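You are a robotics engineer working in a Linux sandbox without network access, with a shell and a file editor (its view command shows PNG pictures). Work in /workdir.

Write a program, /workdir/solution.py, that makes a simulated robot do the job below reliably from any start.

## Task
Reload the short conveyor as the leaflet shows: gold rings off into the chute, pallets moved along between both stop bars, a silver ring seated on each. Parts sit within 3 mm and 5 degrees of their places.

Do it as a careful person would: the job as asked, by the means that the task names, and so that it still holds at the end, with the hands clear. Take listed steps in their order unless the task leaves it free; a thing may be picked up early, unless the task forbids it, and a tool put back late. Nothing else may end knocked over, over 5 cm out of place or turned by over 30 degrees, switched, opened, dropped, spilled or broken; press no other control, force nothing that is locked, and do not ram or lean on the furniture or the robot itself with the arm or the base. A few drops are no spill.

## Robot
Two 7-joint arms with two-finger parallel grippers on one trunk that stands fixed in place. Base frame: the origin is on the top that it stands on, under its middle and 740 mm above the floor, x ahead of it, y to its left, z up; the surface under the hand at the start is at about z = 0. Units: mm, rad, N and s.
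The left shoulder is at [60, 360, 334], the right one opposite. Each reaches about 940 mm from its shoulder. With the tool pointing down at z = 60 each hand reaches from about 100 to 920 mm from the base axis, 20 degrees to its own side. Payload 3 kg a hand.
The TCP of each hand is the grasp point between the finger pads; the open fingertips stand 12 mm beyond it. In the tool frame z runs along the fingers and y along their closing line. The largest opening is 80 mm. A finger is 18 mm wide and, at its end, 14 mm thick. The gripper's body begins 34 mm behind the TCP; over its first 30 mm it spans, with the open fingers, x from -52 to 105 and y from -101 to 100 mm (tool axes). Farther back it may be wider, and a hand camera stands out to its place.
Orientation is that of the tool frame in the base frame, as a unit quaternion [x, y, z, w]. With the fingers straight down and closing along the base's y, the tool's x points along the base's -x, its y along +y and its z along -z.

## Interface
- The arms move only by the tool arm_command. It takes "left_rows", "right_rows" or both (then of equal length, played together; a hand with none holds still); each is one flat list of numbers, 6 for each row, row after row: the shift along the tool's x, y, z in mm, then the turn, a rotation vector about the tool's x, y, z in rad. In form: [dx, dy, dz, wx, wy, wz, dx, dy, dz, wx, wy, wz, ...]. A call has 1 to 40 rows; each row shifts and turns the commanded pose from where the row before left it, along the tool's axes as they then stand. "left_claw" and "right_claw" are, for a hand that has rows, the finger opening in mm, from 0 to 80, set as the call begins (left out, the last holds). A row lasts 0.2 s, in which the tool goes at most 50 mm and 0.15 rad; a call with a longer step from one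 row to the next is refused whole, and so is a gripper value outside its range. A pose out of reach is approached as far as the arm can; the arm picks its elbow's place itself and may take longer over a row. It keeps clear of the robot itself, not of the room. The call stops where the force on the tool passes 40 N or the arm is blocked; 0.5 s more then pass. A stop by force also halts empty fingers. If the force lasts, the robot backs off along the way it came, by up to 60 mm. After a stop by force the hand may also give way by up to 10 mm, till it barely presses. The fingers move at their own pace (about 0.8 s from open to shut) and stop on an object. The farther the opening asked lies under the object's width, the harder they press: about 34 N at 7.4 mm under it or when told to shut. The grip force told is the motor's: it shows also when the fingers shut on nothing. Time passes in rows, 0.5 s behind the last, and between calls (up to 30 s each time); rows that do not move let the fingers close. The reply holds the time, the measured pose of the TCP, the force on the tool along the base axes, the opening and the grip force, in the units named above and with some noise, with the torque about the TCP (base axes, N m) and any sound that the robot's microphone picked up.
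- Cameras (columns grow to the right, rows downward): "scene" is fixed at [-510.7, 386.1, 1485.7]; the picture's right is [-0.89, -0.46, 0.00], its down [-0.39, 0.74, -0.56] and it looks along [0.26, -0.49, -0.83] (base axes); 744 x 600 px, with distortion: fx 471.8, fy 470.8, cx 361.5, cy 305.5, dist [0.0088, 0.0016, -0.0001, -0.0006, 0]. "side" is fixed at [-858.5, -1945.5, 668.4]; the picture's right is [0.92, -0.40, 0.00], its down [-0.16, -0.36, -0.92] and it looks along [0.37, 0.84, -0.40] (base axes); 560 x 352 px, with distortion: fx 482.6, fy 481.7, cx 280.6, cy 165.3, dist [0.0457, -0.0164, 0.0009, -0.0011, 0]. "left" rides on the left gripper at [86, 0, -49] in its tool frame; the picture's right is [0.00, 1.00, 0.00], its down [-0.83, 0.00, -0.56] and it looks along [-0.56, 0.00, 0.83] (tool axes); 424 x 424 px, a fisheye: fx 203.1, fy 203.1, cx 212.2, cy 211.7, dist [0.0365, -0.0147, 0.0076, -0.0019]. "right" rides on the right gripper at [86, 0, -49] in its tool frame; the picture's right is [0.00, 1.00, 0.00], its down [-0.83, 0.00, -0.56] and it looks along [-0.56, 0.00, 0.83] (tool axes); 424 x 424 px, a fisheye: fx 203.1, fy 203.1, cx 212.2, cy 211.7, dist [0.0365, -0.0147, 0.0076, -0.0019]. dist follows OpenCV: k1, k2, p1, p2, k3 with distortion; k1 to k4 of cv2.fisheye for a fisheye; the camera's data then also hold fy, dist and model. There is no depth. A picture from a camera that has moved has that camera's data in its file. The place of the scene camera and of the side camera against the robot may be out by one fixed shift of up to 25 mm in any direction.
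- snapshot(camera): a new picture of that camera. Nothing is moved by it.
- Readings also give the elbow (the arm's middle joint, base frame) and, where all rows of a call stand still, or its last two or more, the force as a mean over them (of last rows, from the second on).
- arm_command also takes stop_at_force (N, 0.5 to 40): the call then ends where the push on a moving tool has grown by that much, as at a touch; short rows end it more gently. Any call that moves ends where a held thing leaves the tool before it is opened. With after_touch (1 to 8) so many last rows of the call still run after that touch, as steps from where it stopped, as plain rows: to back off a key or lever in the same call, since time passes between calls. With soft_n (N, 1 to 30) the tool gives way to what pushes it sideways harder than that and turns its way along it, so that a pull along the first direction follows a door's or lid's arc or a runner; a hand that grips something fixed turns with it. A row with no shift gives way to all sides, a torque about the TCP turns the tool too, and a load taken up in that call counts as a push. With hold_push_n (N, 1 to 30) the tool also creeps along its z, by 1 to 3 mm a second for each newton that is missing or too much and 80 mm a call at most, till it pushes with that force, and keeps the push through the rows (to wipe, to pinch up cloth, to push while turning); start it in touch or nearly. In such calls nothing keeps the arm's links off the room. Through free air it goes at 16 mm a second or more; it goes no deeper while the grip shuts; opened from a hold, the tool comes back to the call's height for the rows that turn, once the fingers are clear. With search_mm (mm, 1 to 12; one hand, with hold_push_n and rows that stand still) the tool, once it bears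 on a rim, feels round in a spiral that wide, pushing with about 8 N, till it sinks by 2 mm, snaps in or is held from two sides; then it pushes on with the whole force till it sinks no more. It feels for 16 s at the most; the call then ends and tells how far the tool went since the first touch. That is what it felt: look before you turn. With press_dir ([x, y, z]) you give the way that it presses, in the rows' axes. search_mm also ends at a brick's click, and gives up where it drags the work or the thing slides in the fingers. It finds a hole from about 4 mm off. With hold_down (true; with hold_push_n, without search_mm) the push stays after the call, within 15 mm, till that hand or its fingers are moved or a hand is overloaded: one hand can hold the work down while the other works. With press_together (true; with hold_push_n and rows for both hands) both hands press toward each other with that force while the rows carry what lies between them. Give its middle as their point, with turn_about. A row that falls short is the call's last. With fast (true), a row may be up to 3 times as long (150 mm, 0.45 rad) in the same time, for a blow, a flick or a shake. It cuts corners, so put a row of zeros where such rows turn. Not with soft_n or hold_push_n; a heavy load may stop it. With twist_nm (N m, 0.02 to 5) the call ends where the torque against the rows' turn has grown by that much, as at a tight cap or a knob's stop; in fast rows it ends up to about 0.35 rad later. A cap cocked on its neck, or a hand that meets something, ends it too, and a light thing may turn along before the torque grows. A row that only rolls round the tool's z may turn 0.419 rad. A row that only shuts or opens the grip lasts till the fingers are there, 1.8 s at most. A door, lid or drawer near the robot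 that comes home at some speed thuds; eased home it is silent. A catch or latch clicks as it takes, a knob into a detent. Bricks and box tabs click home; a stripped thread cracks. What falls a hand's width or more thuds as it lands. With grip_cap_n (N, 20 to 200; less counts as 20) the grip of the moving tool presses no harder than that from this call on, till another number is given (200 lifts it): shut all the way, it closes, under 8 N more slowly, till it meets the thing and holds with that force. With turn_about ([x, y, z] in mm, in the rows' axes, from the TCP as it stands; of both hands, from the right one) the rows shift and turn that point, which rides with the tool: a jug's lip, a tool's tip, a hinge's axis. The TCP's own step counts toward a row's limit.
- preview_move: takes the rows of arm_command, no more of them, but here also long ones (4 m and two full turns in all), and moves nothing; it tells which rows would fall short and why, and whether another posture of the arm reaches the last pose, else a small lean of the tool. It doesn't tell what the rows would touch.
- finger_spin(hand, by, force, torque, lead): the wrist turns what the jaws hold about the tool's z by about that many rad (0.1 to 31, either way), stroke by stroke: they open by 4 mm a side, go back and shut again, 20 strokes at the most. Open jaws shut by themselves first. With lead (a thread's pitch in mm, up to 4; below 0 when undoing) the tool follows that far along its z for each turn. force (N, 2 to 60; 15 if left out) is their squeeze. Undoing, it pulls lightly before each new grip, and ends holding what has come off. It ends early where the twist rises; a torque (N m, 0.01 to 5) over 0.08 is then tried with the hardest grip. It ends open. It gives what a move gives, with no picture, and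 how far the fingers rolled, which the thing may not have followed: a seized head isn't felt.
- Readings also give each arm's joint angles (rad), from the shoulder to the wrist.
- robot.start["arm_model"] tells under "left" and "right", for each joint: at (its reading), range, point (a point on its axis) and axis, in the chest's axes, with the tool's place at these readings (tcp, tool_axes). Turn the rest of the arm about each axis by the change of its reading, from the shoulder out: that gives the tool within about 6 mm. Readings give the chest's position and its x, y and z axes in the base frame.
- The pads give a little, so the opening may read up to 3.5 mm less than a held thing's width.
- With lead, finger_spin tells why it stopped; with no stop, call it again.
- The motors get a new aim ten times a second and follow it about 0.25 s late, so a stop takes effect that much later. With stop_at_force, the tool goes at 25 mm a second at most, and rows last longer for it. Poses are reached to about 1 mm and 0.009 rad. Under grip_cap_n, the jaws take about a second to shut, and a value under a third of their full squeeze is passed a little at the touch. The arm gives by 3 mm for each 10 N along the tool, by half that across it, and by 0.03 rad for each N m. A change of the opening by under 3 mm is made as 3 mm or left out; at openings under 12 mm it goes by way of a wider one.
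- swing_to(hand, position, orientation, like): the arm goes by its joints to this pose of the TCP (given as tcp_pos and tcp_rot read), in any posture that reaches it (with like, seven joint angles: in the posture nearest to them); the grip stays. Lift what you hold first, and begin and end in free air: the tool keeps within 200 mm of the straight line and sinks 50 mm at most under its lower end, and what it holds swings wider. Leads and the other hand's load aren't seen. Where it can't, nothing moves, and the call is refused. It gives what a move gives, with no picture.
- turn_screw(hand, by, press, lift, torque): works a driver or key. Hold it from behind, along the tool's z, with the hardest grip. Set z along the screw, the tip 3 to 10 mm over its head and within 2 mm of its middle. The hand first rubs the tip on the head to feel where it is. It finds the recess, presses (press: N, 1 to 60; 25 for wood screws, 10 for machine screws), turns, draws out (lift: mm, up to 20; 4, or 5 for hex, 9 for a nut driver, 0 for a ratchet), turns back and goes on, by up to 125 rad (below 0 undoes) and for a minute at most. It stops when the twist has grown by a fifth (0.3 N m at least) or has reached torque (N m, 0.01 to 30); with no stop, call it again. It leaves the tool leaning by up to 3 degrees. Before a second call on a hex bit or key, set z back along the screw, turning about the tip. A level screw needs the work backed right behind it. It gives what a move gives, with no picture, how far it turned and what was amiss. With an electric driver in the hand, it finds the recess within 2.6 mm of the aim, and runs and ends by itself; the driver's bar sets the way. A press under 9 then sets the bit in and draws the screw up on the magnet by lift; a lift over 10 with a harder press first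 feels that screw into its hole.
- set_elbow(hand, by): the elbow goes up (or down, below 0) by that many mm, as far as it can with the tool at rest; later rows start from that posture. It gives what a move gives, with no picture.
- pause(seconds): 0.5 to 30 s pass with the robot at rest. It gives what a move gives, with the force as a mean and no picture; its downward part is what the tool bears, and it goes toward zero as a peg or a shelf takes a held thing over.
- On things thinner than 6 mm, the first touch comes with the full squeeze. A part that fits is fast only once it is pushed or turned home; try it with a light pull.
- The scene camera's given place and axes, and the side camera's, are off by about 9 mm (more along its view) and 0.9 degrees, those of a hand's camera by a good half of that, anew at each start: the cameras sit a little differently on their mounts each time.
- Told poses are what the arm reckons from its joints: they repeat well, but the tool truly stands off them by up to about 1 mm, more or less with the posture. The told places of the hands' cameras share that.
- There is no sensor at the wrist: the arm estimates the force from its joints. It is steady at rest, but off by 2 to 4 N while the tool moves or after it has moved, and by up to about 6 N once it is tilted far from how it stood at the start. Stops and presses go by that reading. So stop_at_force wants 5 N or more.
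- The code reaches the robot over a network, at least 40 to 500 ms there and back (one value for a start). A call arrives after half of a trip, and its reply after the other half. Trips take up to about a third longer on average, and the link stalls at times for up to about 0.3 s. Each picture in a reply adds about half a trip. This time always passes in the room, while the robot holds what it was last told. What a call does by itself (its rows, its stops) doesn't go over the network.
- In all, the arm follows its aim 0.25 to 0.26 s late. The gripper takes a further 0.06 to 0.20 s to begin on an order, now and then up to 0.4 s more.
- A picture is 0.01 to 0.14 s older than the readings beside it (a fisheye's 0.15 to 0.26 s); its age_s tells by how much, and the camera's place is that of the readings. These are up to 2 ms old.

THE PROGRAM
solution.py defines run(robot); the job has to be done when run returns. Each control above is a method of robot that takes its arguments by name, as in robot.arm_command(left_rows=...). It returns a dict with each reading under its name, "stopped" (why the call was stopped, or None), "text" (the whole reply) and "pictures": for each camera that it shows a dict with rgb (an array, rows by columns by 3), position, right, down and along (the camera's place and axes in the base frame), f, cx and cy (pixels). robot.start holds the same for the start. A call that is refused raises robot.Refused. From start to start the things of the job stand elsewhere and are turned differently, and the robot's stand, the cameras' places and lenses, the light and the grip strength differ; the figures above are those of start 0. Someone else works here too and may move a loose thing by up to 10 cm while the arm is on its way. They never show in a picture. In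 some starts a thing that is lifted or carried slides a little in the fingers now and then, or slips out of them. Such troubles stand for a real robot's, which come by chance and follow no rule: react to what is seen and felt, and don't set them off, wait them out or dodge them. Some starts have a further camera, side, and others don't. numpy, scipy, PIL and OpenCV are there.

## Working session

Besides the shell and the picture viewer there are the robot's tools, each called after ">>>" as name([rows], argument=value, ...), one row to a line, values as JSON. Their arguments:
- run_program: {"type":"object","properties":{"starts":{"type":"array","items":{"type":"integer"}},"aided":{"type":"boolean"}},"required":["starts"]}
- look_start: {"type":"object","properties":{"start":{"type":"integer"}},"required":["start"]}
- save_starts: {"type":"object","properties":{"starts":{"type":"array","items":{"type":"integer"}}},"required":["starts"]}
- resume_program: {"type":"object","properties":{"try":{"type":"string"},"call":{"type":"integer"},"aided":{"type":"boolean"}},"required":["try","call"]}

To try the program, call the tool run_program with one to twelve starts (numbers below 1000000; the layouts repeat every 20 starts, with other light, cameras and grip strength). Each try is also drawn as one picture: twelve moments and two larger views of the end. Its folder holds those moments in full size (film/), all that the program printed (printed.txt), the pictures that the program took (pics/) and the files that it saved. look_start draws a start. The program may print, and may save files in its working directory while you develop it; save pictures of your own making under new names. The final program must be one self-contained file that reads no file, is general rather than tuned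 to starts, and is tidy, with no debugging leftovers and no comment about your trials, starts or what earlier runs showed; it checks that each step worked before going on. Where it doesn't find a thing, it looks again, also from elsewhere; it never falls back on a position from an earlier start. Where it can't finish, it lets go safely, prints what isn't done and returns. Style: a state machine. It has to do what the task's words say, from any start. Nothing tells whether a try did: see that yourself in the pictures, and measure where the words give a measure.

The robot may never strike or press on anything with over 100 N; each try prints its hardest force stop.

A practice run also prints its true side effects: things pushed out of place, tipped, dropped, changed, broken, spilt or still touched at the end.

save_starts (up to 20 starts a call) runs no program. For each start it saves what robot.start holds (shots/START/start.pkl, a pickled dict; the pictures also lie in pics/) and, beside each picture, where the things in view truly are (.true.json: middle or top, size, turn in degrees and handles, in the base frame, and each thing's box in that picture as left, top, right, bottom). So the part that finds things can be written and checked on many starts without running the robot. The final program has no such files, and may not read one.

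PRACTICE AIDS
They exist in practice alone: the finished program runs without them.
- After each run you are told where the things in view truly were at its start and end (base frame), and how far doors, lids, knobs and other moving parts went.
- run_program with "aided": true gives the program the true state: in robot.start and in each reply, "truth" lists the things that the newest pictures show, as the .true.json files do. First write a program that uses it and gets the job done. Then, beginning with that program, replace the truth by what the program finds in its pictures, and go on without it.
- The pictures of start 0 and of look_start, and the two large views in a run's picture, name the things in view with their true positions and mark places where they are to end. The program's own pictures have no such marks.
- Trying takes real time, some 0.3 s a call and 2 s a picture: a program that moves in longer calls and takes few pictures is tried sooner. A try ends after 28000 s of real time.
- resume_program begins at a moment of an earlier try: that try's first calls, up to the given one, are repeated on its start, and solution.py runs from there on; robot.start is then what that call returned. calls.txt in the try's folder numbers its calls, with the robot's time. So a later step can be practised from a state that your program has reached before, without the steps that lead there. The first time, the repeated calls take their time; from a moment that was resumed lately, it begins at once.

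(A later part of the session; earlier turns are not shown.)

>>> run_program(starts=[0,2,3,4,5,6,7,9,16,19], aided=true)

```text
start 0: the program ran to its end; ended at 231 s after 171 calls; force stops 0; side effects: none; picture: runs/007_start0/film.png
truly, at the start (base frame, mm): gold hub ring middle [308.0, 175.0, 98.0], turned 180.0 degrees; small pallet middle [308.0, 175.0, 71.0], turned -90.0 degrees; silver hub ring middle [474.0, -139.0, 15.0], turned 178.0 degrees; gold hub ring middle [308.0, 285.0, 98.0], turned 180.0 degrees; small pallet middle [308.0, 285.0, 71.0], turned -90.0 degrees; silver hub ring middle [471.0, -229.0, 15.0], turned 178.0 degrees; gold hub ring middle [310.0, 399.0, 98.0], turned 180.0 degrees; small pallet middle [310.0, 399.0, 71.0], turned -90.0 degrees; silver hub ring middle [469.0, -319.0, 15.0], turned 178.0 degrees; red stop bar middle [468.0, 118.0, 24.0], turned -90.0 degrees; yellow stop bar middle [468.0, 62.0, 24.0], turned -90.0 degrees; conveyor leaflet middle [648.0, 45.0, 133.0], turned -91.0 degrees; blank tray middle [471.0, -229.0, 6.0], turned -92.0 degrees; accordion spring middle [362.0, -419.0, 15.0], turned -90.0 degrees; accordion spring middle [318.0, -419.0, 15.0], turned -90.0 degrees
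truly, at the end (base frame, mm): gold hub ring middle [433.0, 276.0, 61.0], turned 90.0 degrees; small pallet middle [308.0, -217.0, 71.0], turned -90.0 degrees; silver hub ring middle [307.0, -7.0, 98.0], turned 178.0 degrees; gold hub ring middle [433.0, 336.0, 61.0], turned 90.0 degrees; small pallet middle [308.0, -113.0, 71.0], turned -90.0 degrees; silver hub ring middle [307.0, -113.0, 98.0], turned 179.0 degrees; gold hub ring middle [433.0, 397.0, 61.0], turned 90.0 degrees; small pallet middle [307.0, -7.0, 71.0], turned -90.0 degrees; silver hub ring middle [308.0, -217.0, 98.0], turned 180.0 degrees; red stop bar middle [308.0, -285.0, 66.0], turned -90.0 degrees; yellow stop bar middle [312.0, 57.0, 68.0], turned -98.0 degrees; accordion spring middle [362.0, -419.0, 15.0], turned -90.0 degrees; accordion spring middle [362.0, -463.0, 15.0], turned -90.0 degrees; accordion spring middle [318.0, -419.0, 15.0], turned -90.0 degrees; accordion spring middle [318.0, -463.0, 15.0], turned -90.0 degrees; clutch roller middle [362.0, -507.0, 15.0], turned -180.0 degrees
.1 -11.6] (178.0, 0) 56.8
go right [307.  -7. 145.] -> [306.7  -7.  145.1] aerr [-0.001  0.     0.002] F [-0.7, 1.2, -2.8] w 56.8 None [] t 221.9
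go right [307.  -7. 128.] -> [306.7  -7.4 128.3] aerr [-0.002  0.     0.   ] F [-1.2, 0.9, -3.4] w 56.8 None [] t 222.8
HELD silver [ -0.7  -0.6 -12.3] (178.0, 0) 56.8
go right [307.  -7. 100.] -> [306.9  -7.  110.5] aerr [-0.001  0.     0.002] F [-0.5, 1.7, -2.6] w 56.8 stopped in row 6 (right hand): the force on the tool changed by as much as was asked; the commanded pose now lies on the row's line, as far along as the tool got [] t 225.3
claw 80 79.8 0.1 [-0.9, 1.7, 0.8] [307.0, -7.0, 110.4] 226.6
go right [307.  -7. 170.] -> [306.5  -7.2 170. ] aerr [ 0.    -0.002  0.   ] F [-1.0, 1.4, -0.2] w 79.8 None [] t 227.8
[([307.0, -7.0, 98.0], 178.0, 0), ([307.0, -113.0, 98.0], 179.0, 0), ([308.0, -217.0, 98.0], 180.0, 0)]
go right [ 400 -380  220] -> [ 400.1 -381.   219.7] aerr [ 0.004  0.    -0.001] F [-0.4, 1.5, 0.5] w 79.8 None [] t 230.7

start 2: the program ran to its end; ended at 213 s after 171 calls; force stops 0; side effects: none; picture: runs/007_start2/film.png
truly, at the start (base frame, mm): gold hub ring middle [258.0, 125.0, 98.0], turned 180.0 degrees; small pallet middle [258.0, 125.0, 71.0], turned -90.0 degrees; silver hub ring middle [414.0, -197.0, 15.0], turned -177.0 degrees; gold hub ring middle [258.0, 235.0, 98.0], turned 180.0 degrees; small pallet middle [258.0, 235.0, 71.0], turned -90.0 degrees; silver hub ring middle [419.0, -287.0, 15.0], turned -177.0 degrees; gold hub ring middle [258.0, 345.0, 98.0], turned 180.0 degrees; small pallet middle [258.0, 345.0, 71.0], turned -90.0 degrees; silver hub ring middle [423.0, -376.0, 15.0], turned -177.0 degrees; red stop bar middle [418.0, 68.0, 24.0], turned -90.0 degrees; yellow stop bar middle [418.0, 12.0, 24.0], turned -90.0 degrees; conveyor leaflet middle [598.0, -5.0, 133.0], turned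 -91.0 degrees; blank tray middle [419.0, -287.0, 6.0], turned -87.0 degrees; accordion spring middle [312.0, -469.0, 15.0], turned -90.0 degrees
truly, at the end (base frame, mm): gold hub ring middle [383.0, 226.0, 61.0], turned 90.0 degrees; small pallet middle [258.0, -283.0, 71.0], turned -90.0 degrees; silver hub ring middle [260.0, -73.0, 98.0], turned -178.0 degrees; gold hub ring middle [383.0, 287.0, 61.0], turned 90.0 degrees; small pallet middle [259.0, -177.0, 71.0], turned -90.0 degrees; silver hub ring middle [259.0, -177.0, 98.0], turned -178.0 degrees; gold hub ring middle [384.0, 348.0, 61.0], turned 90.0 degrees; small pallet middle [260.0, -73.0, 71.0], turned -90.0 degrees; silver hub ring middle [258.0, -283.0, 98.0], turned -178.0 degrees; red stop bar middle [418.0, 68.0, 24.0], turned -89.0 degrees; yellow stop bar middle [258.0, -3.0, 66.0], turned -90.0 degrees; blank tray middle [419.0, -287.0, 6.0], turned -87.0 degrees; accordion spring middle [312.0, -469.0, 15.0], turned -90.0 degrees; accordion spring middle [268.0, -469.0, 15.0], turned -90.0 degrees; accordion spring middle [312.0, -513.0, 15.0], turned -90.0 degrees; accordion spring middle [268.0, -513.0, 15.0], turned -90.0 degrees
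1.4] (-178.0, 0) 56.8
go right [260. -73. 145.] -> [259.2 -73.  144.5] aerr [ 0.001 -0.004 -0.002] F [1.6, 0.3, -6.1] w 56.8 None [] t 205.2
go right [260. -73. 128.] -> [259.7 -73.2 128.1] aerr [ 0.003 -0.002 -0.005] F [-0.5, 0.9, -3.6] w 56.8 None [] t 206.0
HELD silver [  0.3   0.2 -11.1] (-178.0, 0) 56.8
go right [260. -73. 100.] -> [259.5 -73.3 109.5] aerr [ 0.001 -0.002 -0.002] F [-0.4, 2.2, -5.0] w 56.8 stopped in row 6 (right hand): the force on the tool changed by as much as was asked; the commanded pose now lies on the row's line, as far along as the tool got [] t 208.2
claw 80 80.0 0.1 [-0.9, 2.1, -1.4] [260.1, -72.8, 109.5] 209.7
go right [260. -73. 170.] -> [260.4 -72.9 169.7] aerr [-0.    -0.004 -0.002] F [0.6, 0.9, -2.9] w 80.0 None [] t 210.7
[([260.0, -73.0, 98.0], -178.0, 0), ([259.0, -177.0, 98.0], -178.0, 0), ([258.0, -283.0, 98.0], -178.0, 0)]
go right [ 400 -380  220] -> [ 399.9 -380.6  219.5] aerr [ 0.005 -0.    -0.003] F [0.2, 3.7, 0.0] w 80.0 None [] t 213.2

start 3: the program ran to its end; ended at 184 s after 171 calls; force stops 0; side effects: none; picture: runs/007_start3/film.png
truly, at the start (base frame, mm): gold hub ring middle [308.0, 75.0, 98.0], turned 180.0 degrees; small pallet middle [308.0, 75.0, 71.0], turned -90.0 degrees; silver hub ring middle [420.0, -164.0, 15.0], turned -169.0 degrees; gold hub ring middle [308.0, 185.0, 98.0], turned 180.0 degrees; small pallet middle [308.0, 185.0, 71.0], turned -90.0 degrees; silver hub ring middle [438.0, -252.0, 15.0], turned -169.0 degrees; gold hub ring middle [308.0, 295.0, 98.0], turned 180.0 degrees; small pallet middle [308.0, 295.0, 71.0], turned -90.0 degrees; silver hub ring middle [455.0, -340.0, 15.0], turned -169.0 degrees; red stop bar middle [468.0, 18.0,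 24.0], turned -90.0 degrees; yellow stop bar middle [468.0, -38.0, 24.0], turned -90.0 degrees; conveyor leaflet middle [642.0, -40.0, 133.0], turned -90.0 degrees; blank tray middle [438.0, -252.0, 6.0], turned -79.0 degrees; accordion spring middle [362.0, -519.0, 15.0], turned -90.0 degrees
truly, at the end (base frame, mm): gold hub ring middle [434.0, 177.0, 61.0], turned 90.0 degrees; small pallet middle [308.0, -312.0, 71.0], turned -90.0 degrees; silver hub ring middle [307.0, -100.0, 98.0], turned -169.0 degrees; gold hub ring middle [433.0, 237.0, 61.0], turned 90.0 degrees; small pallet middle [307.0, -208.0, 71.0], turned -90.0 degrees; silver hub ring middle [306.0, -208.0, 98.0], turned -169.0 degrees; gold hub ring middle [433.0, 297.0, 61.0], turned 90.0 degrees; small pallet middle [307.0, -100.0, 71.0], turned -90.0 degrees; silver hub ring middle [307.0, -312.0, 98.0], turned -169.0 degrees; red stop bar middle [308.0, -385.0, 66.0], turned -90.0 degrees; yellow stop bar middle [311.0, -22.0, 68.0], turned 52.0 degrees; accordion spring middle [362.0, -519.0, 15.0], turned -90.0 degrees; blank tray middle [438.0, -252.0, 6.0], turned -79.0 degrees; accordion spring middle [318.0, -519.0, 15.0], turned -90.0 degrees; accordion spring middle [362.0, -563.0, 15.0], turned -90.0 degrees; accordion spring middle [274.0, -519.0, 15.0], turned -90.0 degrees
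68.0, 0) 57.9
go right [ 307. -100.  145.] -> [ 307.  -100.5  145.2] aerr [0.    0.004 0.002] F [3.3, 1.1, -2.7] w 57.9 None [] t 176.9
go right [ 307. -100.  128.] -> [307.  -99.9 127.2] aerr [0.    0.006 0.002] F [3.3, 1.0, -1.8] w 57.9 None [] t 177.7
HELD silver [  0.   -0.1 -11.2] (-169.0, 0) 57.9
go right [ 307. -100.  100.] -> [306.8 -99.6 114. ] aerr [0.    0.004 0.   ] F [3.3, 1.7, -4.6] w 57.9 stopped in row 5 (right hand): the force on the tool changed by as much as was asked; the commanded pose now lies on the row's line, as far along as the tool got [] t 179.4
claw 80 79.7 0.3 [2.4, 2.1, -1.3] [306.8, -99.5, 114.1] 180.5
go right [ 307. -100.  170.] -> [ 307.2 -100.2  170.3] aerr [ 0.    -0.002  0.   ] F [2.9, 1.5, -0.7] w 79.7 None [] t 181.4
[([307.0, -100.0, 98.0], -169.0, 0), ([306.0, -208.0, 98.0], -169.0, 0), ([307.0, -312.0, 98.0], -169.0, 0)]
go right [ 400 -380  220] -> [ 399.5 -381.3  219.3] aerr [ 0.004  0.    -0.001] F [2.0, 2.3, -0.5] w 79.7 None [] t 183.5

start 4: the program ran to its end; ended at 199 s after 171 calls; force stops 0; side effects: none; picture: runs/007_start4/film.png
truly, at the start (base frame, mm): gold hub ring middle [258.0, 125.0, 98.0], turned 180.0 degrees; small pallet middle [258.0, 125.0, 71.0], turned -90.0 degrees; silver hub ring middle [385.0, -154.0, 15.0], turned -175.0 degrees; gold hub ring middle [258.0, 235.0, 98.0], turned 180.0 degrees; small pallet middle [258.0, 235.0, 71.0], turned -90.0 degrees; silver hub ring middle [393.0, -243.0, 15.0], turned -175.0 degrees; gold hub ring middle [258.0, 345.0, 98.0], turned 180.0 degrees; small pallet middle [258.0, 345.0, 71.0], turned -90.0 degrees; silver hub ring middle [401.0, -333.0, 15.0], turned -175.0 degrees; red stop bar middle [418.0, 68.0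, 24.0], turned -90.0 degrees; yellow stop bar middle [418.0, 12.0, 24.0], turned -90.0 degrees; conveyor leaflet middle [596.0, -28.0, 133.0], turned -89.0 degrees; blank tray middle [393.0, -243.0, 6.0], turned -85.0 degrees
truly, at the end (base frame, mm): gold hub ring middle [383.0, 226.0, 61.0], turned 90.0 degrees; small pallet middle [258.0, -275.0, 71.0], turned -90.0 degrees; silver hub ring middle [390.0, -142.0, 15.0], turned 176.0 degrees; gold hub ring middle [383.0, 287.0, 61.0], turned 90.0 degrees; small pallet middle [258.0, -171.0, 71.0], turned -90.0 degrees; silver hub ring middle [257.0, -171.0, 98.0], turned -175.0 degrees; gold hub ring middle [384.0, 349.0, 61.0], turned 90.0 degrees; small pallet middle [258.0, -67.0, 71.0], turned -90.0 degrees; silver hub ring middle [258.0, -275.0, 98.0], turned -176.0 degrees; red stop bar middle [258.0, -335.0, 66.0], turned -90.0 degrees; yellow stop bar middle [258.0, -3.0, 66.0], turned -90.0 degrees; accordion spring middle [312.0, -469.0, 15.0], turned -90.0 degrees; blank tray middle [393.0, -244.0, 6.0], turned -85.0 degrees; accordion spring middle [268.0, -469.0, 15.0], turned -90.0 degrees; accordion spring middle [312.0, -513.0, 15.0], turned -90.0 degrees; accordion spring middle [268.0, -513.0, 15.0], turned -90.0 degrees
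   12.2 -129.8] (176.0, 0) 0.0
go right [258. -67. 145.] -> [259.  -67.8 144.9] aerr [0.    0.002 0.002] F [-0.2, 0.7, -1.2] w 0.0 None [] t 191.3
go right [258. -67. 128.] -> [258.9 -68.1 128.2] aerr [0.    0.002 0.002] F [2.1, 0.1, -0.9] w 0.0 None [] t 192.1
HELD silver [  -1.9 -102.9  -30.2] (-175.0, 0) 0.0
go right [258. -67. 100.] -> [258.7 -67.9 114.1] aerr [0.    0.002 0.002] F [-0.2, 0.4, -0.6] w 0.0 stopped in row 5 (right hand): the force on the tool changed by as much as was asked; the commanded pose now lies on the row's line, as far along as the tool got [] t 193.9
claw 80 80.0 0.1 [0.1, 0.4, -1.6] [258.6, -67.9, 114.0] 195.5
go right [258. -67. 170.] -> [258.  -67.1 170.3] aerr [-0.    -0.002  0.   ] F [-0.3, 0.8, 0.3] w 80.0 None [] t 196.5
[([390.0, -142.0, 15.0], 176.0, 0), ([257.0, -171.0, 98.0], -175.0, 0), ([258.0, -275.0, 98.0], -176.0, 0)]
go right [ 400 -380  220] -> [ 399.6 -380.3  220.6] aerr [ 0.004 -0.    -0.001] F [-0.2, 0.5, -1.0] w 80.0 None [] t 198.8

start 5: the program ran to its end; ended at 221 s after 171 calls; force stops 0; side effects: none; picture: runs/007_start5/film.png
truly, at the start (base frame, mm): gold hub ring middle [258.0, 125.0, 98.0], turned 180.0 degrees; small pallet middle [258.0, 125.0, 71.0], turned -90.0 degrees; silver hub ring middle [392.0, -159.0, 15.0], turned -179.0 degrees; gold hub ring middle [258.0, 235.0, 98.0], turned 180.0 degrees; small pallet middle [258.0, 235.0, 71.0], turned -90.0 degrees; silver hub ring middle [394.0, -249.0, 15.0], turned -179.0 degrees; gold hub ring middle [258.0, 345.0, 98.0], turned 180.0 degrees; small pallet middle [258.0, 345.0, 71.0], turned -90.0 degrees; silver hub ring middle [396.0, -339.0, 15.0], turned -179.0 degrees; red stop bar middle [418.0, 68.0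, 24.0], turned -90.0 degrees; yellow stop bar middle [418.0, 12.0, 24.0], turned -90.0 degrees; conveyor leaflet middle [590.0, -1.0, 133.0], turned -90.0 degrees; blank tray middle [394.0, -249.0, 6.0], turned -89.0 degrees; accordion spring middle [312.0, -469.0, 15.0], turned -90.0 degrees; accordion spring middle [268.0, -469.0, 15.0], turned -90.0 degrees
truly, at the end (base frame, mm): gold hub ring middle [382.0, 226.0, 61.0], turned 90.0 degrees; small pallet middle [259.0, -275.0, 71.0], turned -90.0 degrees; silver hub ring middle [258.0, -67.0, 98.0], turned 180.0 degrees; gold hub ring middle [383.0, 287.0, 61.0], turned 90.0 degrees; small pallet middle [259.0, -171.0, 71.0], turned -90.0 degrees; silver hub ring middle [259.0, -171.0, 98.0], turned -180.0 degrees; gold hub ring middle [383.0, 347.0, 61.0], turned 90.0 degrees; small pallet middle [259.0, -67.0, 71.0], turned -90.0 degrees; silver hub ring middle [259.0, -275.0, 98.0], turned -180.0 degrees; red stop bar middle [258.0, -335.0, 66.0], turned -90.0 degrees; yellow stop bar middle [258.0, -3.0, 66.0], turned -90.0 degrees; accordion spring middle [312.0, -469.0, 15.0], turned -90.0 degrees; blank tray middle [395.0, -251.0, 6.0], turned -89.0 degrees; accordion spring middle [268.0, -469.0, 15.0], turned -90.0 degrees; accordion spring middle [312.0, -513.0, 15.0], turned -90.0 degrees; accordion spring middle [268.0, -513.0, 15.0], turned -90.0 degrees
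10.9] (-179.0, 0) 56.5
go right [258. -67. 145.] -> [258.4 -67.6 145. ] aerr [-0.     0.004 -0.002] F [1.7, -0.9, 0.0] w 56.5 None [] t 212.3
go right [258. -67. 128.] -> [258.8 -67.  128.1] aerr [-0.     0.004 -0.002] F [0.4, -0.3, -1.7] w 56.5 None [] t 213.4
HELD silver [  0.2   0.  -12.1] (-179.0, 0) 56.5
go right [258. -67. 100.] -> [258.  -67.1 108.8] aerr [-0.     0.004 -0.002] F [1.2, 0.4, -0.2] w 56.5 stopped in row 7 (right hand): the force on the tool changed by as much as was asked; the commanded pose now lies on the row's line, as far along as the tool got [] t 215.7
claw 80 79.9 0.1 [-0.2, 0.3, 3.1] [258.0, -67.1, 108.9] 217.3
go right [258. -67. 170.] -> [257.9 -67.7 170.1] aerr [-0.    -0.002 -0.   ] F [-0.9, -0.9, 2.1] w 79.9 None [] t 218.4
[([258.0, -67.0, 98.0], 180.0, 0), ([259.0, -171.0, 98.0], -180.0, 0), ([259.0, -275.0, 98.0], -180.0, 0)]
go right [ 400 -380  220] -> [ 400.5 -380.6  220.5] aerr [ 0.004 -0.    -0.001] F [2.1, -0.3, 2.0] w 79.9 None [] t 221.1

start 6: the program ran to its end; ended at 212 s after 171 calls; force stops 0; side effects: none; picture: runs/007_start6/film.png
truly, at the start (base frame, mm): gold hub ring middle [258.0, 175.0, 98.0], turned 180.0 degrees; small pallet middle [258.0, 175.0, 71.0], turned -90.0 degrees; silver hub ring middle [408.0, -40.0, 15.0], turned 179.0 degrees; gold hub ring middle [258.0, 285.0, 98.0], turned 180.0 degrees; small pallet middle [258.0, 285.0, 71.0], turned -90.0 degrees; silver hub ring middle [406.0, -130.0, 15.0], turned 179.0 degrees; gold hub ring middle [258.0, 395.0, 98.0], turned 180.0 degrees; small pallet middle [258.0, 395.0, 71.0], turned -90.0 degrees; silver hub ring middle [404.0, -220.0, 15.0], turned 179.0 degrees; red stop bar middle [418.0, 118.0, 24.0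], turned -90.0 degrees; yellow stop bar middle [418.0, 62.0, 24.0], turned -90.0 degrees; conveyor leaflet middle [593.0, 53.0, 133.0], turned -91.0 degrees; blank tray middle [406.0, -130.0, 6.0], turned -91.0 degrees
truly, at the end (base frame, mm): gold hub ring middle [383.0, 276.0, 61.0], turned 90.0 degrees; small pallet middle [258.0, -211.0, 71.0], turned -90.0 degrees; silver hub ring middle [257.0, 0.0, 98.0], turned 179.0 degrees; gold hub ring middle [383.0, 338.0, 61.0], turned 90.0 degrees; small pallet middle [258.0, -106.0, 71.0], turned -90.0 degrees; silver hub ring middle [258.0, -106.0, 98.0], turned 179.0 degrees; gold hub ring middle [383.0, 398.0, 61.0], turned 90.0 degrees; small pallet middle [257.0, -1.0, 71.0], turned -90.0 degrees; silver hub ring middle [258.0, -211.0, 98.0], turned 179.0 degrees; red stop bar middle [258.0, -285.0, 66.0], turned -90.0 degrees; yellow stop bar middle [257.0, 62.0, 68.0], turned 89.0 degrees; accordion spring middle [312.0, -419.0, 15.0], turned -90.0 degrees; accordion spring middle [312.0, -463.0, 15.0], turned -90.0 degrees; accordion spring middle [268.0, -419.0, 15.0], turned -90.0 degrees; clutch roller middle [312.0, -507.0, 15.0], turned -180.0 degrees; accordion spring middle [268.0, -463.0, 15.0], turned -90.0 degrees
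right [257.   0. 145.] -> [256.6  -0.7 145.4] aerr [ 0.008 -0.004  0.   ] F [2.2, -1.1, -4.6] w 56.7 None [] t 203.4
go right [257.   0. 128.] -> [257.2  -0.3 129.3] aerr [ 0.008 -0.004  0.   ] F [0.8, -2.1, -4.2] w 56.7 None [] t 204.3
HELD silver [ -0.2  -0.7 -13.3] (179.0, 0) 56.7
go right [257.   0. 100.] -> [ 2.571e+02 -1.000e-01  1.140e+02] aerr [ 0.007 -0.004  0.002] F [0.8, -0.3, -3.3] w 56.7 stopped in row 6 (right hand): the force on the tool changed by as much as was asked; the commanded pose now lies on the row's line, as far along as the tool got [] t 206.3
claw 80 79.6 0.1 [1.3, -1.8, 1.9] [257.6, 0.0, 114.7] 207.8
go right [257.   0. 170.] -> [ 2.568e+02 -2.000e-01  1.705e+02] aerr [ 0.002 -0.002 -0.   ] F [1.4, -0.6, -1.9] w 79.6 None [] t 208.9
[([257.0, 0.0, 98.0], 179.0, 0), ([258.0, -106.0, 98.0], 179.0, 0), ([258.0, -211.0, 98.0], 179.0, 0)]
go right [ 400 -380  220] -> [ 400.3 -380.   220.7] aerr [ 0.003  0.002 -0.003] F [0.6, -0.5, -0.9] w 79.6 None [] t 211.8

start 7: the program ran to its end; ended at 199 s after 171 calls; force stops 0; side effects: none; picture: runs/007_start7/film.png
truly, at the start (base frame, mm): gold hub ring middle [308.0, 125.0, 98.0], turned 180.0 degrees; small pallet middle [308.0, 125.0, 71.0], turned -90.0 degrees; silver hub ring middle [474.0, -160.0, 15.0], turned 174.0 degrees; gold hub ring middle [308.0, 235.0, 98.0], turned 180.0 degrees; small pallet middle [308.0, 235.0, 71.0], turned -90.0 degrees; silver hub ring middle [464.0, -249.0, 15.0], turned 174.0 degrees; gold hub ring middle [308.0, 345.0, 98.0], turned 180.0 degrees; small pallet middle [308.0, 345.0, 71.0], turned -90.0 degrees; silver hub ring middle [454.0, -339.0, 15.0], turned 174.0 degrees; red stop bar middle [468.0, 68.0, 24.0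], turned -90.0 degrees; yellow stop bar middle [468.0, 12.0, 24.0], turned -90.0 degrees; blank tray middle [464.0, -249.0, 6.0], turned -96.0 degrees; conveyor leaflet middle [642.0, 10.0, 133.0], turned -90.0 degrees; accordion spring middle [362.0, -469.0, 15.0], turned -90.0 degrees; accordion spring middle [318.0, -469.0, 15.0], turned -90.0 degrees
truly, at the end (base frame, mm): gold hub ring middle [433.0, 226.0, 61.0], turned 90.0 degrees; small pallet middle [308.0, -267.0, 71.0], turned -90.0 degrees; silver hub ring middle [309.0, -57.0, 98.0], turned 174.0 degrees; gold hub ring middle [434.0, 287.0, 61.0], turned 90.0 degrees; small pallet middle [308.0, -163.0, 71.0], turned -90.0 degrees; silver hub ring middle [308.0, -163.0, 98.0], turned 174.0 degrees; gold hub ring middle [433.0, 347.0, 61.0], turned 90.0 degrees; small pallet middle [309.0, -57.0, 71.0], turned -90.0 degrees; silver hub ring middle [308.0, -267.0, 98.0], turned 174.0 degrees; red stop bar middle [308.0, -335.0, 66.0], turned -90.0 degrees; yellow stop bar middle [309.0, 15.0, 68.0], turned 85.0 degrees; accordion spring middle [362.0, -469.0, 15.0], turned -90.0 degrees; accordion spring middle [318.0, -469.0, 15.0], turned -90.0 degrees; accordion spring middle [362.0, -513.0, 15.0], turned -90.0 degrees; accordion spring middle [274.0, -469.0, 15.0], turned -90.0 degrees; accordion spring middle [318.0, -513.0, 15.0], turned -90.0 degrees
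-12.5] (174.0, 0) 57.4
go right [309. -57. 145.] -> [308.7 -56.7 144.6] aerr [-0.003  0.     0.003] F [2.7, 0.2, -4.0] w 57.4 None [] t 191.1
go right [309. -57. 128.] -> [309.7 -56.9 127.4] aerr [-0.004  0.002  0.001] F [3.6, -0.2, -3.1] w 57.4 None [] t 191.9
HELD silver [ -0.7  -0.1 -12.4] (174.0, 0) 57.4
go right [309. -57. 100.] -> [309.7 -56.8 109.8] aerr [-0.004  0.     0.001] F [2.5, -3.1, -3.8] w 57.4 stopped in row 6 (right hand): the force on the tool changed by as much as was asked; the commanded pose now lies on the row's line, as far along as the tool got [] t 193.9
claw 80 79.5 0.1 [2.6, -3.2, -0.6] [309.6, -56.8, 109.8] 195.3
go right [309. -57. 170.] -> [308.8 -57.  170.2] aerr [-0.    -0.002  0.   ] F [3.7, -0.5, -0.3] w 79.5 None [] t 196.4
[([309.0, -57.0, 98.0], 174.0, 0), ([308.0, -163.0, 98.0], 174.0, 0), ([308.0, -267.0, 98.0], 174.0, 0)]
go right [ 400 -380  220] -> [ 398.7 -381.1  220. ] aerr [ 0.006  0.002 -0.001] F [1.3, -0.1, -0.3] w 79.5 None [] t 198.8

start 9: the program ran to its end; ended at 190 s after 171 calls; force stops 0; side effects: none; picture: runs/007_start9/film.png
truly, at the start (base frame, mm): gold hub ring middle [308.0, 75.0, 98.0], turned 180.0 degrees; small pallet middle [308.0, 75.0, 71.0], turned -90.0 degrees; silver hub ring middle [415.0, -161.0, 15.0], turned -166.0 degrees; gold hub ring middle [308.0, 185.0, 98.0], turned 180.0 degrees; small pallet middle [308.0, 185.0, 71.0], turned -90.0 degrees; silver hub ring middle [436.0, -249.0, 15.0], turned -166.0 degrees; gold hub ring middle [308.0, 295.0, 98.0], turned 180.0 degrees; small pallet middle [308.0, 295.0, 71.0], turned -90.0 degrees; silver hub ring middle [458.0, -336.0, 15.0], turned -166.0 degrees; red stop bar middle [468.0, 18.0,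 24.0], turned -90.0 degrees; yellow stop bar middle [468.0, -38.0, 24.0], turned -90.0 degrees; conveyor leaflet middle [649.0, -40.0, 133.0], turned -90.0 degrees; blank tray middle [436.0, -249.0, 6.0], turned -76.0 degrees
truly, at the end (base frame, mm): gold hub ring middle [432.0, 176.0, 61.0], turned 90.0 degrees; small pallet middle [306.0, -313.0, 71.0], turned -90.0 degrees; silver hub ring middle [306.0, -103.0, 98.0], turned -163.0 degrees; gold hub ring middle [433.0, 236.0, 61.0], turned 90.0 degrees; small pallet middle [307.0, -209.0, 71.0], turned -90.0 degrees; silver hub ring middle [307.0, -209.0, 98.0], turned -166.0 degrees; gold hub ring middle [433.0, 297.0, 61.0], turned 90.0 degrees; small pallet middle [306.0, -103.0, 71.0], turned -90.0 degrees; silver hub ring middle [306.0, -313.0, 98.0], turned -166.0 degrees; red stop bar middle [308.0, -385.0, 66.0], turned -90.0 degrees; yellow stop bar middle [302.0, -30.0, 68.0], turned 88.0 degrees; accordion spring middle [362.0, -519.0, 15.0], turned -90.0 degrees; blank tray middle [436.0, -249.0, 6.0], turned -76.0 degrees; accordion spring middle [318.0, -519.0, 15.0], turned -90.0 degrees; accordion spring middle [362.0, -563.0, 15.0], turned -90.0 degrees; accordion spring middle [274.0, -519.0, 15.0], turned -90.0 degrees
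 [ 306. -103.  145.] -> [ 305.6 -103.6  145.1] aerr [ 0.005 -0.002  0.005] F [-0.3, -1.8, -1.4] w 57.7 None [] t 182.8
go right [ 306. -103.  128.] -> [ 305.7 -103.5  128.4] aerr [ 0.005 -0.002  0.005] F [-1.8, -0.6, -1.4] w 57.7 None [] t 183.6
HELD silver [ -0.7   0.5 -14.4] (-163.0, 0) 57.7
go right [ 306. -103.  100.] -> [ 306.7 -103.4  113.9] aerr [ 0.005 -0.002  0.005] F [0.5, 1.2, -1.2] w 57.7 stopped in row 6 (right hand): the force on the tool changed by as much as was asked; the commanded pose now lies on the row's line, as far along as the tool got [] t 185.4
claw 80 79.5 0.0 [-1.2, 0.1, 0.9] [305.7, -103.7, 113.8] 186.8
go right [ 306. -103.  170.] -> [ 305.  -103.2  169.2] aerr [ 0.    -0.004 -0.   ] F [-2.0, -1.8, 0.5] w 79.5 None [] t 187.7
[([306.0, -103.0, 98.0], -163.0, 0), ([307.0, -209.0, 98.0], -166.0, 0), ([306.0, -313.0, 98.0], -166.0, 0)]
go right [ 400 -380  220] -> [ 397.7 -380.7  220.7] aerr [ 0.001  0.002 -0.004] F [-2.1, -0.1, 2.0] w 79.5 None [] t 189.8

start 16: the program ran to its end; ended at 257 s after 171 calls; force stops 0; side effects: none; picture: runs/007_start16/film.png
truly, at the start (base frame, mm): gold hub ring middle [308.0, 75.0, 98.0], turned 180.0 degrees; small pallet middle [308.0, 75.0, 71.0], turned -90.0 degrees; silver hub ring middle [471.0, -242.0, 15.0], turned -179.0 degrees; gold hub ring middle [308.0, 185.0, 98.0], turned 180.0 degrees; small pallet middle [308.0, 185.0, 71.0], turned -90.0 degrees; silver hub ring middle [473.0, -332.0, 15.0], turned -179.0 degrees; gold hub ring middle [308.0, 295.0, 98.0], turned 180.0 degrees; small pallet middle [308.0, 295.0, 71.0], turned -90.0 degrees; silver hub ring middle [475.0, -422.0, 15.0], turned -179.0 degrees; red stop bar middle [468.0, 18.0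, 24.0], turned -90.0 degrees; yellow stop bar middle [468.0, -38.0, 24.0], turned -90.0 degrees; conveyor leaflet middle [642.0, -40.0, 133.0], turned -90.0 degrees; blank tray middle [473.0, -332.0, 6.0], turned -89.0 degrees
truly, at the end (base frame, mm): gold hub ring middle [433.0, 175.0, 61.0], turned 90.0 degrees; small pallet middle [306.0, -325.0, 71.0], turned -90.0 degrees; silver hub ring middle [306.0, -118.0, 98.0], turned -179.0 degrees; gold hub ring middle [433.0, 236.0, 61.0], turned 90.0 degrees; small pallet middle [306.0, -221.0, 71.0], turned -90.0 degrees; silver hub ring middle [306.0, -222.0, 98.0], turned -179.0 degrees; gold hub ring middle [433.0, 298.0, 61.0], turned 90.0 degrees; small pallet middle [306.0, -117.0, 71.0], turned -90.0 degrees; silver hub ring middle [306.0, -326.0, 98.0], turned -179.0 degrees; red stop bar middle [308.0, -385.0, 66.0], turned -90.0 degrees; yellow stop bar middle [308.0, -53.0, 66.0], turned -90.0 degrees; blank tray middle [473.0, -332.0, 6.0], turned -89.0 degrees; accordion spring middle [362.0, -519.0, 15.0], turned -90.0 degrees; accordion spring middle [318.0, -519.0, 15.0], turned -90.0 degrees; accordion spring middle [362.0, -563.0, 15.0], turned -90.0 degrees; accordion spring middle [274.0, -519.0, 15.0], turned -90.0 degrees
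 56.6
go right [ 306. -117.  145.] -> [ 305.3 -117.7  144. ] aerr [0.    0.002 0.002] F [0.9, -0.4, -2.9] w 56.6 None [] t 246.8
go right [ 306. -117.  128.] -> [ 306.  -117.7  127.1] aerr [0.002 0.004 0.001] F [1.2, 0.5, -3.1] w 56.6 None [] t 247.9
HELD silver [  0.   -0.3 -11.1] (-179.0, 0) 56.6
go right [ 306. -117.  100.] -> [ 305.6 -117.4  109.6] aerr [0.002 0.002 0.001] F [1.7, -0.6, -2.6] w 56.6 stopped in row 6 (right hand): the force on the tool changed by as much as was asked; the commanded pose now lies on the row's line, as far along as the tool got [] t 250.6
claw 80 79.6 0.0 [1.5, -0.8, 0.4] [305.6, -117.4, 109.6] 252.3
go right [ 306. -117.  170.] -> [ 305.6 -117.   169.7] aerr [ 0.    -0.002 -0.   ] F [0.9, -0.9, -0.5] w 79.6 None [] t 253.6
[([306.0, -118.0, 98.0], -179.0, 0), ([306.0, -222.0, 98.0], -179.0, 0), ([306.0, -326.0, 98.0], -179.0, 0)]
go right [ 400 -380  220] -> [ 400.1 -380.2  220.4] aerr [0.004 0.    0.001] F [1.0, -1.9, -0.3] w 79.6 None [] t 256.5

start 19: the program ran to its end; ended at 239 s after 171 calls; force stops 0; side effects: none; picture: runs/007_start19/film.png
truly, at the start (base frame, mm): gold hub ring middle [258.0, 125.0, 98.0], turned 180.0 degrees; small pallet middle [258.0, 125.0, 71.0], turned -90.0 degrees; silver hub ring middle [409.0, -212.0, 15.0], turned 167.0 degrees; gold hub ring middle [258.0, 235.0, 98.0], turned 180.0 degrees; small pallet middle [258.0, 235.0, 71.0], turned -90.0 degrees; silver hub ring middle [388.0, -299.0, 15.0], turned 167.0 degrees; gold hub ring middle [258.0, 345.0, 98.0], turned 180.0 degrees; small pallet middle [258.0, 345.0, 71.0], turned -90.0 degrees; silver hub ring middle [367.0, -387.0, 15.0], turned 167.0 degrees; red stop bar middle [418.0, 68.0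, 24.0], turned -90.0 degrees; yellow stop bar middle [418.0, 12.0, 24.0], turned -90.0 degrees; conveyor leaflet middle [594.0, -21.0, 133.0], turned -89.0 degrees; blank tray middle [388.0, -299.0, 6.0], turned -103.0 degrees
truly, at the end (base frame, mm): gold hub ring middle [383.0, 226.0, 61.0], turned 90.0 degrees; small pallet middle [258.0, -275.0, 71.0], turned -90.0 degrees; silver hub ring middle [259.0, -67.0, 98.0], turned 167.0 degrees; gold hub ring middle [383.0, 286.0, 61.0], turned 90.0 degrees; small pallet middle [258.0, -171.0, 71.0], turned -90.0 degrees; silver hub ring middle [258.0, -172.0, 98.0], turned 167.0 degrees; gold hub ring middle [383.0, 348.0, 61.0], turned 90.0 degrees; small pallet middle [259.0, -67.0, 71.0], turned -90.0 degrees; silver hub ring middle [258.0, -275.0, 98.0], turned 167.0 degrees; red stop bar middle [258.0, -335.0, 66.0], turned -90.0 degrees; yellow stop bar middle [258.0, -3.0, 66.0], turned -90.0 degrees; blank tray middle [388.0, -300.0, 6.0], turned -103.0 degrees; accordion spring middle [312.0, -469.0, 15.0], turned -90.0 degrees; accordion spring middle [268.0, -469.0, 15.0], turned -90.0 degrees; accordion spring middle [312.0, -513.0, 15.0], turned -90.0 degrees; accordion spring middle [268.0, -513.0, 15.0], turned -90.0 degrees
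1] (166.0, 0) 57.8
go right [259. -67. 145.] -> [260.6 -67.2 144.9] aerr [ 0.    -0.002  0.   ] F [-1.2, -3.1, -2.1] w 57.8 None [] t 229.5
go right [259. -67. 128.] -> [260.4 -66.8 127.9] aerr [ 0.    -0.002  0.   ] F [-0.8, -3.8, -1.8] w 57.8 None [] t 231.2
HELD silver [ -0.4  -0.2 -11.9] (167.0, 0) 57.8
go right [259. -67. 100.] -> [260.2 -67.3 110. ] aerr [ 0.    -0.002  0.   ] F [-1.0, -2.8, -3.6] w 57.8 stopped in row 6 (right hand): the force on the tool changed by as much as was asked; the commanded pose now lies on the row's line, as far along as the tool got [] t 233.7
claw 80 79.8 0.0 [-0.9, -2.8, 0.1] [260.1, -67.3, 110.0] 235.2
go right [259. -67. 170.] -> [258.3 -68.1 170.1] aerr [ 0.    -0.004  0.   ] F [-0.1, -3.0, -1.5] w 79.8 None [] t 236.3
[([259.0, -67.0, 98.0], 167.0, 0), ([258.0, -172.0, 98.0], 167.0, 0), ([258.0, -275.0, 98.0], 167.0, 0)]
go right [ 400 -380  220] -> [ 399.8 -380.7  219.9] aerr [ 0.004  0.    -0.001] F [0.1, -2.7, 1.9] w 79.8 None [] t 239.2
```

```bash
cd /workdir; for s in 0 2 3 4 5 6 7 9 16 19; do echo "== $s: $(grep -c . runs/007_start$s/printed.txt) grip $(grep -m1 'claw 0' runs/007_start$s/printed.txt | cut -d' ' -f3,4)"; grep -e MOVED runs/007_start$s/printed.txt; grep HELD runs/007_start$s/printed.txt | python3 -c "
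import sys,re
o=[]
for l in sys.stdin:
    m=re.match(r'HELD (\w+) \[(.*)\] \((.*), (.*)\) (.*)',l); v=[float(x) for x in m[2].split()]
    o.append(f'{m[1][0]}({v[0]:.0f},{v[1]:.0f},{v[2]:.0f}'+(f' T{m[4]}' if m[4]!='0' else '')+(')' if float(m[5])>5 else ' EMPTY)'))
print(' '.join(o))"; done
f() { sed -e 's/aerr \[[^]]*\]//' -e 's/(left hand)//' -e 's/(right hand)//' -e 's/the force on.*got/FORCE/' -e 's/None \[\]//'; }
grep -A9 'go right \[418\.  68\. 100' runs/007_start2/printed.txt | f; echo;  grep -B1 -A7 'go left \[308. 160. 104' runs/007_start0/printed.txt | f; echo; grep -A6 'go right \[ 385. -154.  100' runs/007_start4/printed.txt | f | tail -7
```

```text
== 0: 143 grip 56.6 33.9
MOVED gold [308.0, 395.0] ([310.0, 399.0, 98.0], 180.0, 0)
MOVED pallet [308.0, 395.0] ([310.0, 399.0, 71.0], -90.0, 0)
g(1,-0,-15) g(-1,-2,-15) g(1,0,-15) g(-1,-2,-15) g(0,-0,-14) g(0,0,-20) r(1,0,-15) r(-0,0,-15) p(1,-0,-32) p(0,0,-32) y(1,-0,-24) y(0,-0,-24) s(1,0,-13) s(1,-0,-16 T3) s(0,-0,-12) s(0,0,-12) s(0,-0,-12) s(-1,-1,-12)
== 2: 141 grip 56.4 22.9
g(-0,-0,-17) g(0,0,-16) g(0,-0,-16) g(0,0,-16) g(0,0,-15) g(1,0,-22 T1) r(2,-0,-45 EMPTY) r(160,402,-107 EMPTY) p(0,0,-32) p(-0,-0,-32) y(1,-0,-24) y(0,0,-24) s(-0,-0,-13) s(-0,-0,-13) s(0,-0,-12) s(-1,-0,-11) s(1,-0,-11) s(0,0,-11)
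== 3: 141 grip 56.3 32.0
g(1,1,-17) g(-1,-0,-16) g(1,0,-16) g(0,0,-16) g(-1,0,-15) g(-0,1,-15) r(0,0,-13) r(0,0,-12) p(-0,-0,-32) p(-0,-0,-32) y(1,-0,-24) y(1,0,-24) s(0,-0,-12) s(1,-0,-12) s(-1,-0,-12) s(-1,0,-12) s(-0,-0,-12) s(0,-0,-11)
== 4: 141 grip 56.4 36.4
g(0,0,-16) g(1,0,-16) g(0,-0,-16) g(0,-0,-15) g(-0,0,-14) g(-0,0,-17) r(0,0,-14) r(0,-0,-14) p(-1,0,-32) p(-0,0,-34) y(-1,0,-25) y(-0,0,-26) s(0,0,-12) s(1,0,-12) s(-0,-0,-12) s(-1,0,-12) s(6,12,-130 EMPTY) s(-2,-103,-30 EMPTY)
== 5: 141 grip 56.3 26.0
g(1,0,-17) g(0,-0,-20 T1) g(0,0,-14) g(0,-0,-15) g(1,0,-16) g(-0,-0,-16) r(-0,0,-15) r(0,0,-15) p(-1,-0,-32) p(-0,-0,-32) y(0,0,-24) y(0,0,-23) s(1,-0,-13) s(0,0,-14) s(-1,1,-13) s(-1,0,-13) s(1,0,-11) s(0,0,-12)
== 6: 141 grip 56.4 36.2
g(0,0,-16) g(0,0,-16) g(-1,-0,-16) g(-1,1,-16) g(1,1,-15) g(-0,-1,-15) r(2,-1,-14) r(1,0,-13) p(0,-0,-32) p(-0,-0,-32) y(0,-0,-24) y(-0,-1,-24) s(2,0,-12) s(1,-0,-12) s(0,-0,-14) s(-0,-0,-12) s(0,0,-12) s(-0,-1,-13)
== 7: 141 grip 56.3 26.7
g(0,-0,-16) g(0,-1,-16) g(-0,-0,-15) g(-0,0,-16) g(2,-1,-14) g(-0,-2,-16) r(-2,0,-13) r(-1,-0,-13) p(0,-0,-33) p(0,-1,-33) y(0,0,-24) y(0,0,-24) s(-1,-0,-11) s(-2,0,-11) s(-0,0,-12) s(-0,0,-12) s(-0,0,-12) s(-1,-0,-12)
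== 9: 141 grip 56.2 32.8
g(0,0,-16) g(-1,-2,-16) g(0,-1,-15) g(-0,-0,-22) g(1,-0,-15) g(-0,-2,-15) r(2,-0,-13) r(2,-0,-13) p(0,0,-32) p(-0,-0,-32) y(0,-0,-24 T1) y(-0,0,-28) s(-0,0,-12) s(-0,0,-12) s(-1,-0,-12) s(-1,-0,-12) s(-1,-0,-12) s(-1,0,-14)
== 16: 141 grip 56.4 34.6
g(1,0,-16) g(-0,-1,-16) g(0,0,-15) g(0,-1,-16) g(0,-0,-15) g(-1,0,-16) r(-2,-0,-14) r(-3,0,-14) p(-0,0,-32) p(0,0,-32) y(2,-0,-23) y(2,-1,-23) s(1,-0,-13) s(-0,-0,-13) s(-1,-0,-12) s(-1,-0,-12) s(1,-1,-11) s(0,-0,-11)
== 19: 141 grip 56.4 29.2
g(0,1,-16) g(-1,-0,-16) g(-0,0,-16) g(0,-0,-15) g(-0,-0,-16) g(-0,1,-15) r(-0,0,-13) r(-0,0,-13) p(-0,-0,-33) p(-0,-0,-33) y(0,-0,-26) y(0,-0,-25) s(1,0,-11) s(1,0,-11) s(0,-0,-12) s(0,-0,-12) s(0,0,-12) s(-0,-0,-12)
go right [418.  68. 100.] -> [416.1  68.3 100.1]  F [-0.4, 1.6, -0.9] w 40.0  t 98.2
go right [418.  68.  38.] -> [416.1  68.   37.2]  F [0.9, 2.0, 1.6] w 40.0  t 99.9
claw 0 16.0 22.4 [0.5, 1.6, 2.1] [416.0, 67.9, 37.1] 101.6
go right [418.  68.  70.] -> [416.2  68.5  68.6]  F [-0.7, 0.0, -2.3] w 0.0 stopped in row 7 : the held thing left the tool; the commanded pose is now the measured one [] t 103.5
HELD red [  1.8  -0.5 -44.6] (-89.0, 0) 0.0
go right [418.  68. 130.] -> [417.7  67.9 130.4]  F [0.7, 2.5, -2.9] w 0.0  t 104.8
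go right [ 258. -335.  130.] -> [ 258.5 -334.2  130.7]  F [-0.4, 2.7, -2.0] w 0.0  t 108.3
HELD red [ 159.5  402.2 -106.7] (-89.0, 0) 0.0
go right [ 258. -335.  100.] -> [ 257.3 -334.6  100.7]  F [1.4, 1.5, -0.8] w 0.0  t 110.1
go right [ 258. -335.   70.] -> [ 257.6 -334.8   70.3]  F [0.3, 2.2, -0.7] w 0.0  t 112.4

claw 0 21.6 34.2 [0.2, -0.2, -0.8] [309.7, 399.0, 103.1] 131.4
go left [308. 160. 104.] -> [307.2 160.1 103.2]  F [1.0, 4.1, 1.2] w 21.6  t 135.4
HELD pallet [  0.8  -0.1 -32.2] (-90.0, 0) 21.6
go left [308.   0. 104.] -> [307.6   0.9 103.3]  F [0.0, 5.7, 5.0] w 21.6  t 138.7
HELD pallet [  0.4   0.1 -32.3] (-90.0, 0) 21.6
go left [308. -30. 104.] -> [307.3  -6.5 103.1]  F [0.2, -1.3, 1.1] w 21.6 stopped in row 3 : FORCE [] t 140.5
claw 50 49.9 0.3 [0.2, -0.2, -0.8] [307.5, -5.2, 102.1] 142.1
go left [308. -20. 170.] -> [308.7 -18.5 168.2]  F [1.6, 0.5, -1.5] w 49.7  t 143.2
[([307.0, -217.0, 71.0], -90.0, 0), ([307.0, -113.0, 71.0], -90.0, 0), ([307.0, -7.0, 71.0], -90.0, 0)]

go right [ 385. -154.  100.] -> [ 384.9 -154.7  100.2]  F [-1.0, 0.1, -0.5] w 72.0  t 184.9
go right [ 385. -154.   27.] -> [ 385.2 -153.6   26.4]  F [-0.4, 1.8, -1.6] w 72.0  t 186.3
claw 0 57.3 35.9 [0.6, 1.1, -1.0] [385.0, -154.2, 27.1] 187.7
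go right [ 385. -154.  145.] -> [ 384.3 -154.2  144.8]  F [1.3, 1.0, -1.3] w 0.0 stopped in row 3 : the held thing left the tool; the commanded pose is now the measured one [] t 189.0
HELD silver [   5.7   12.2 -129.8] (176.0, 0) 0.0
go right [258. -67. 145.] -> [259.  -67.8 144.9]  F [-0.2, 0.7, -1.2] w 0.0  t 191.3
go right [258. -67. 128.] -> [258.9 -68.1 128.2]  F [2.1, 0.1, -0.9] w 0.0  t 192.1
```

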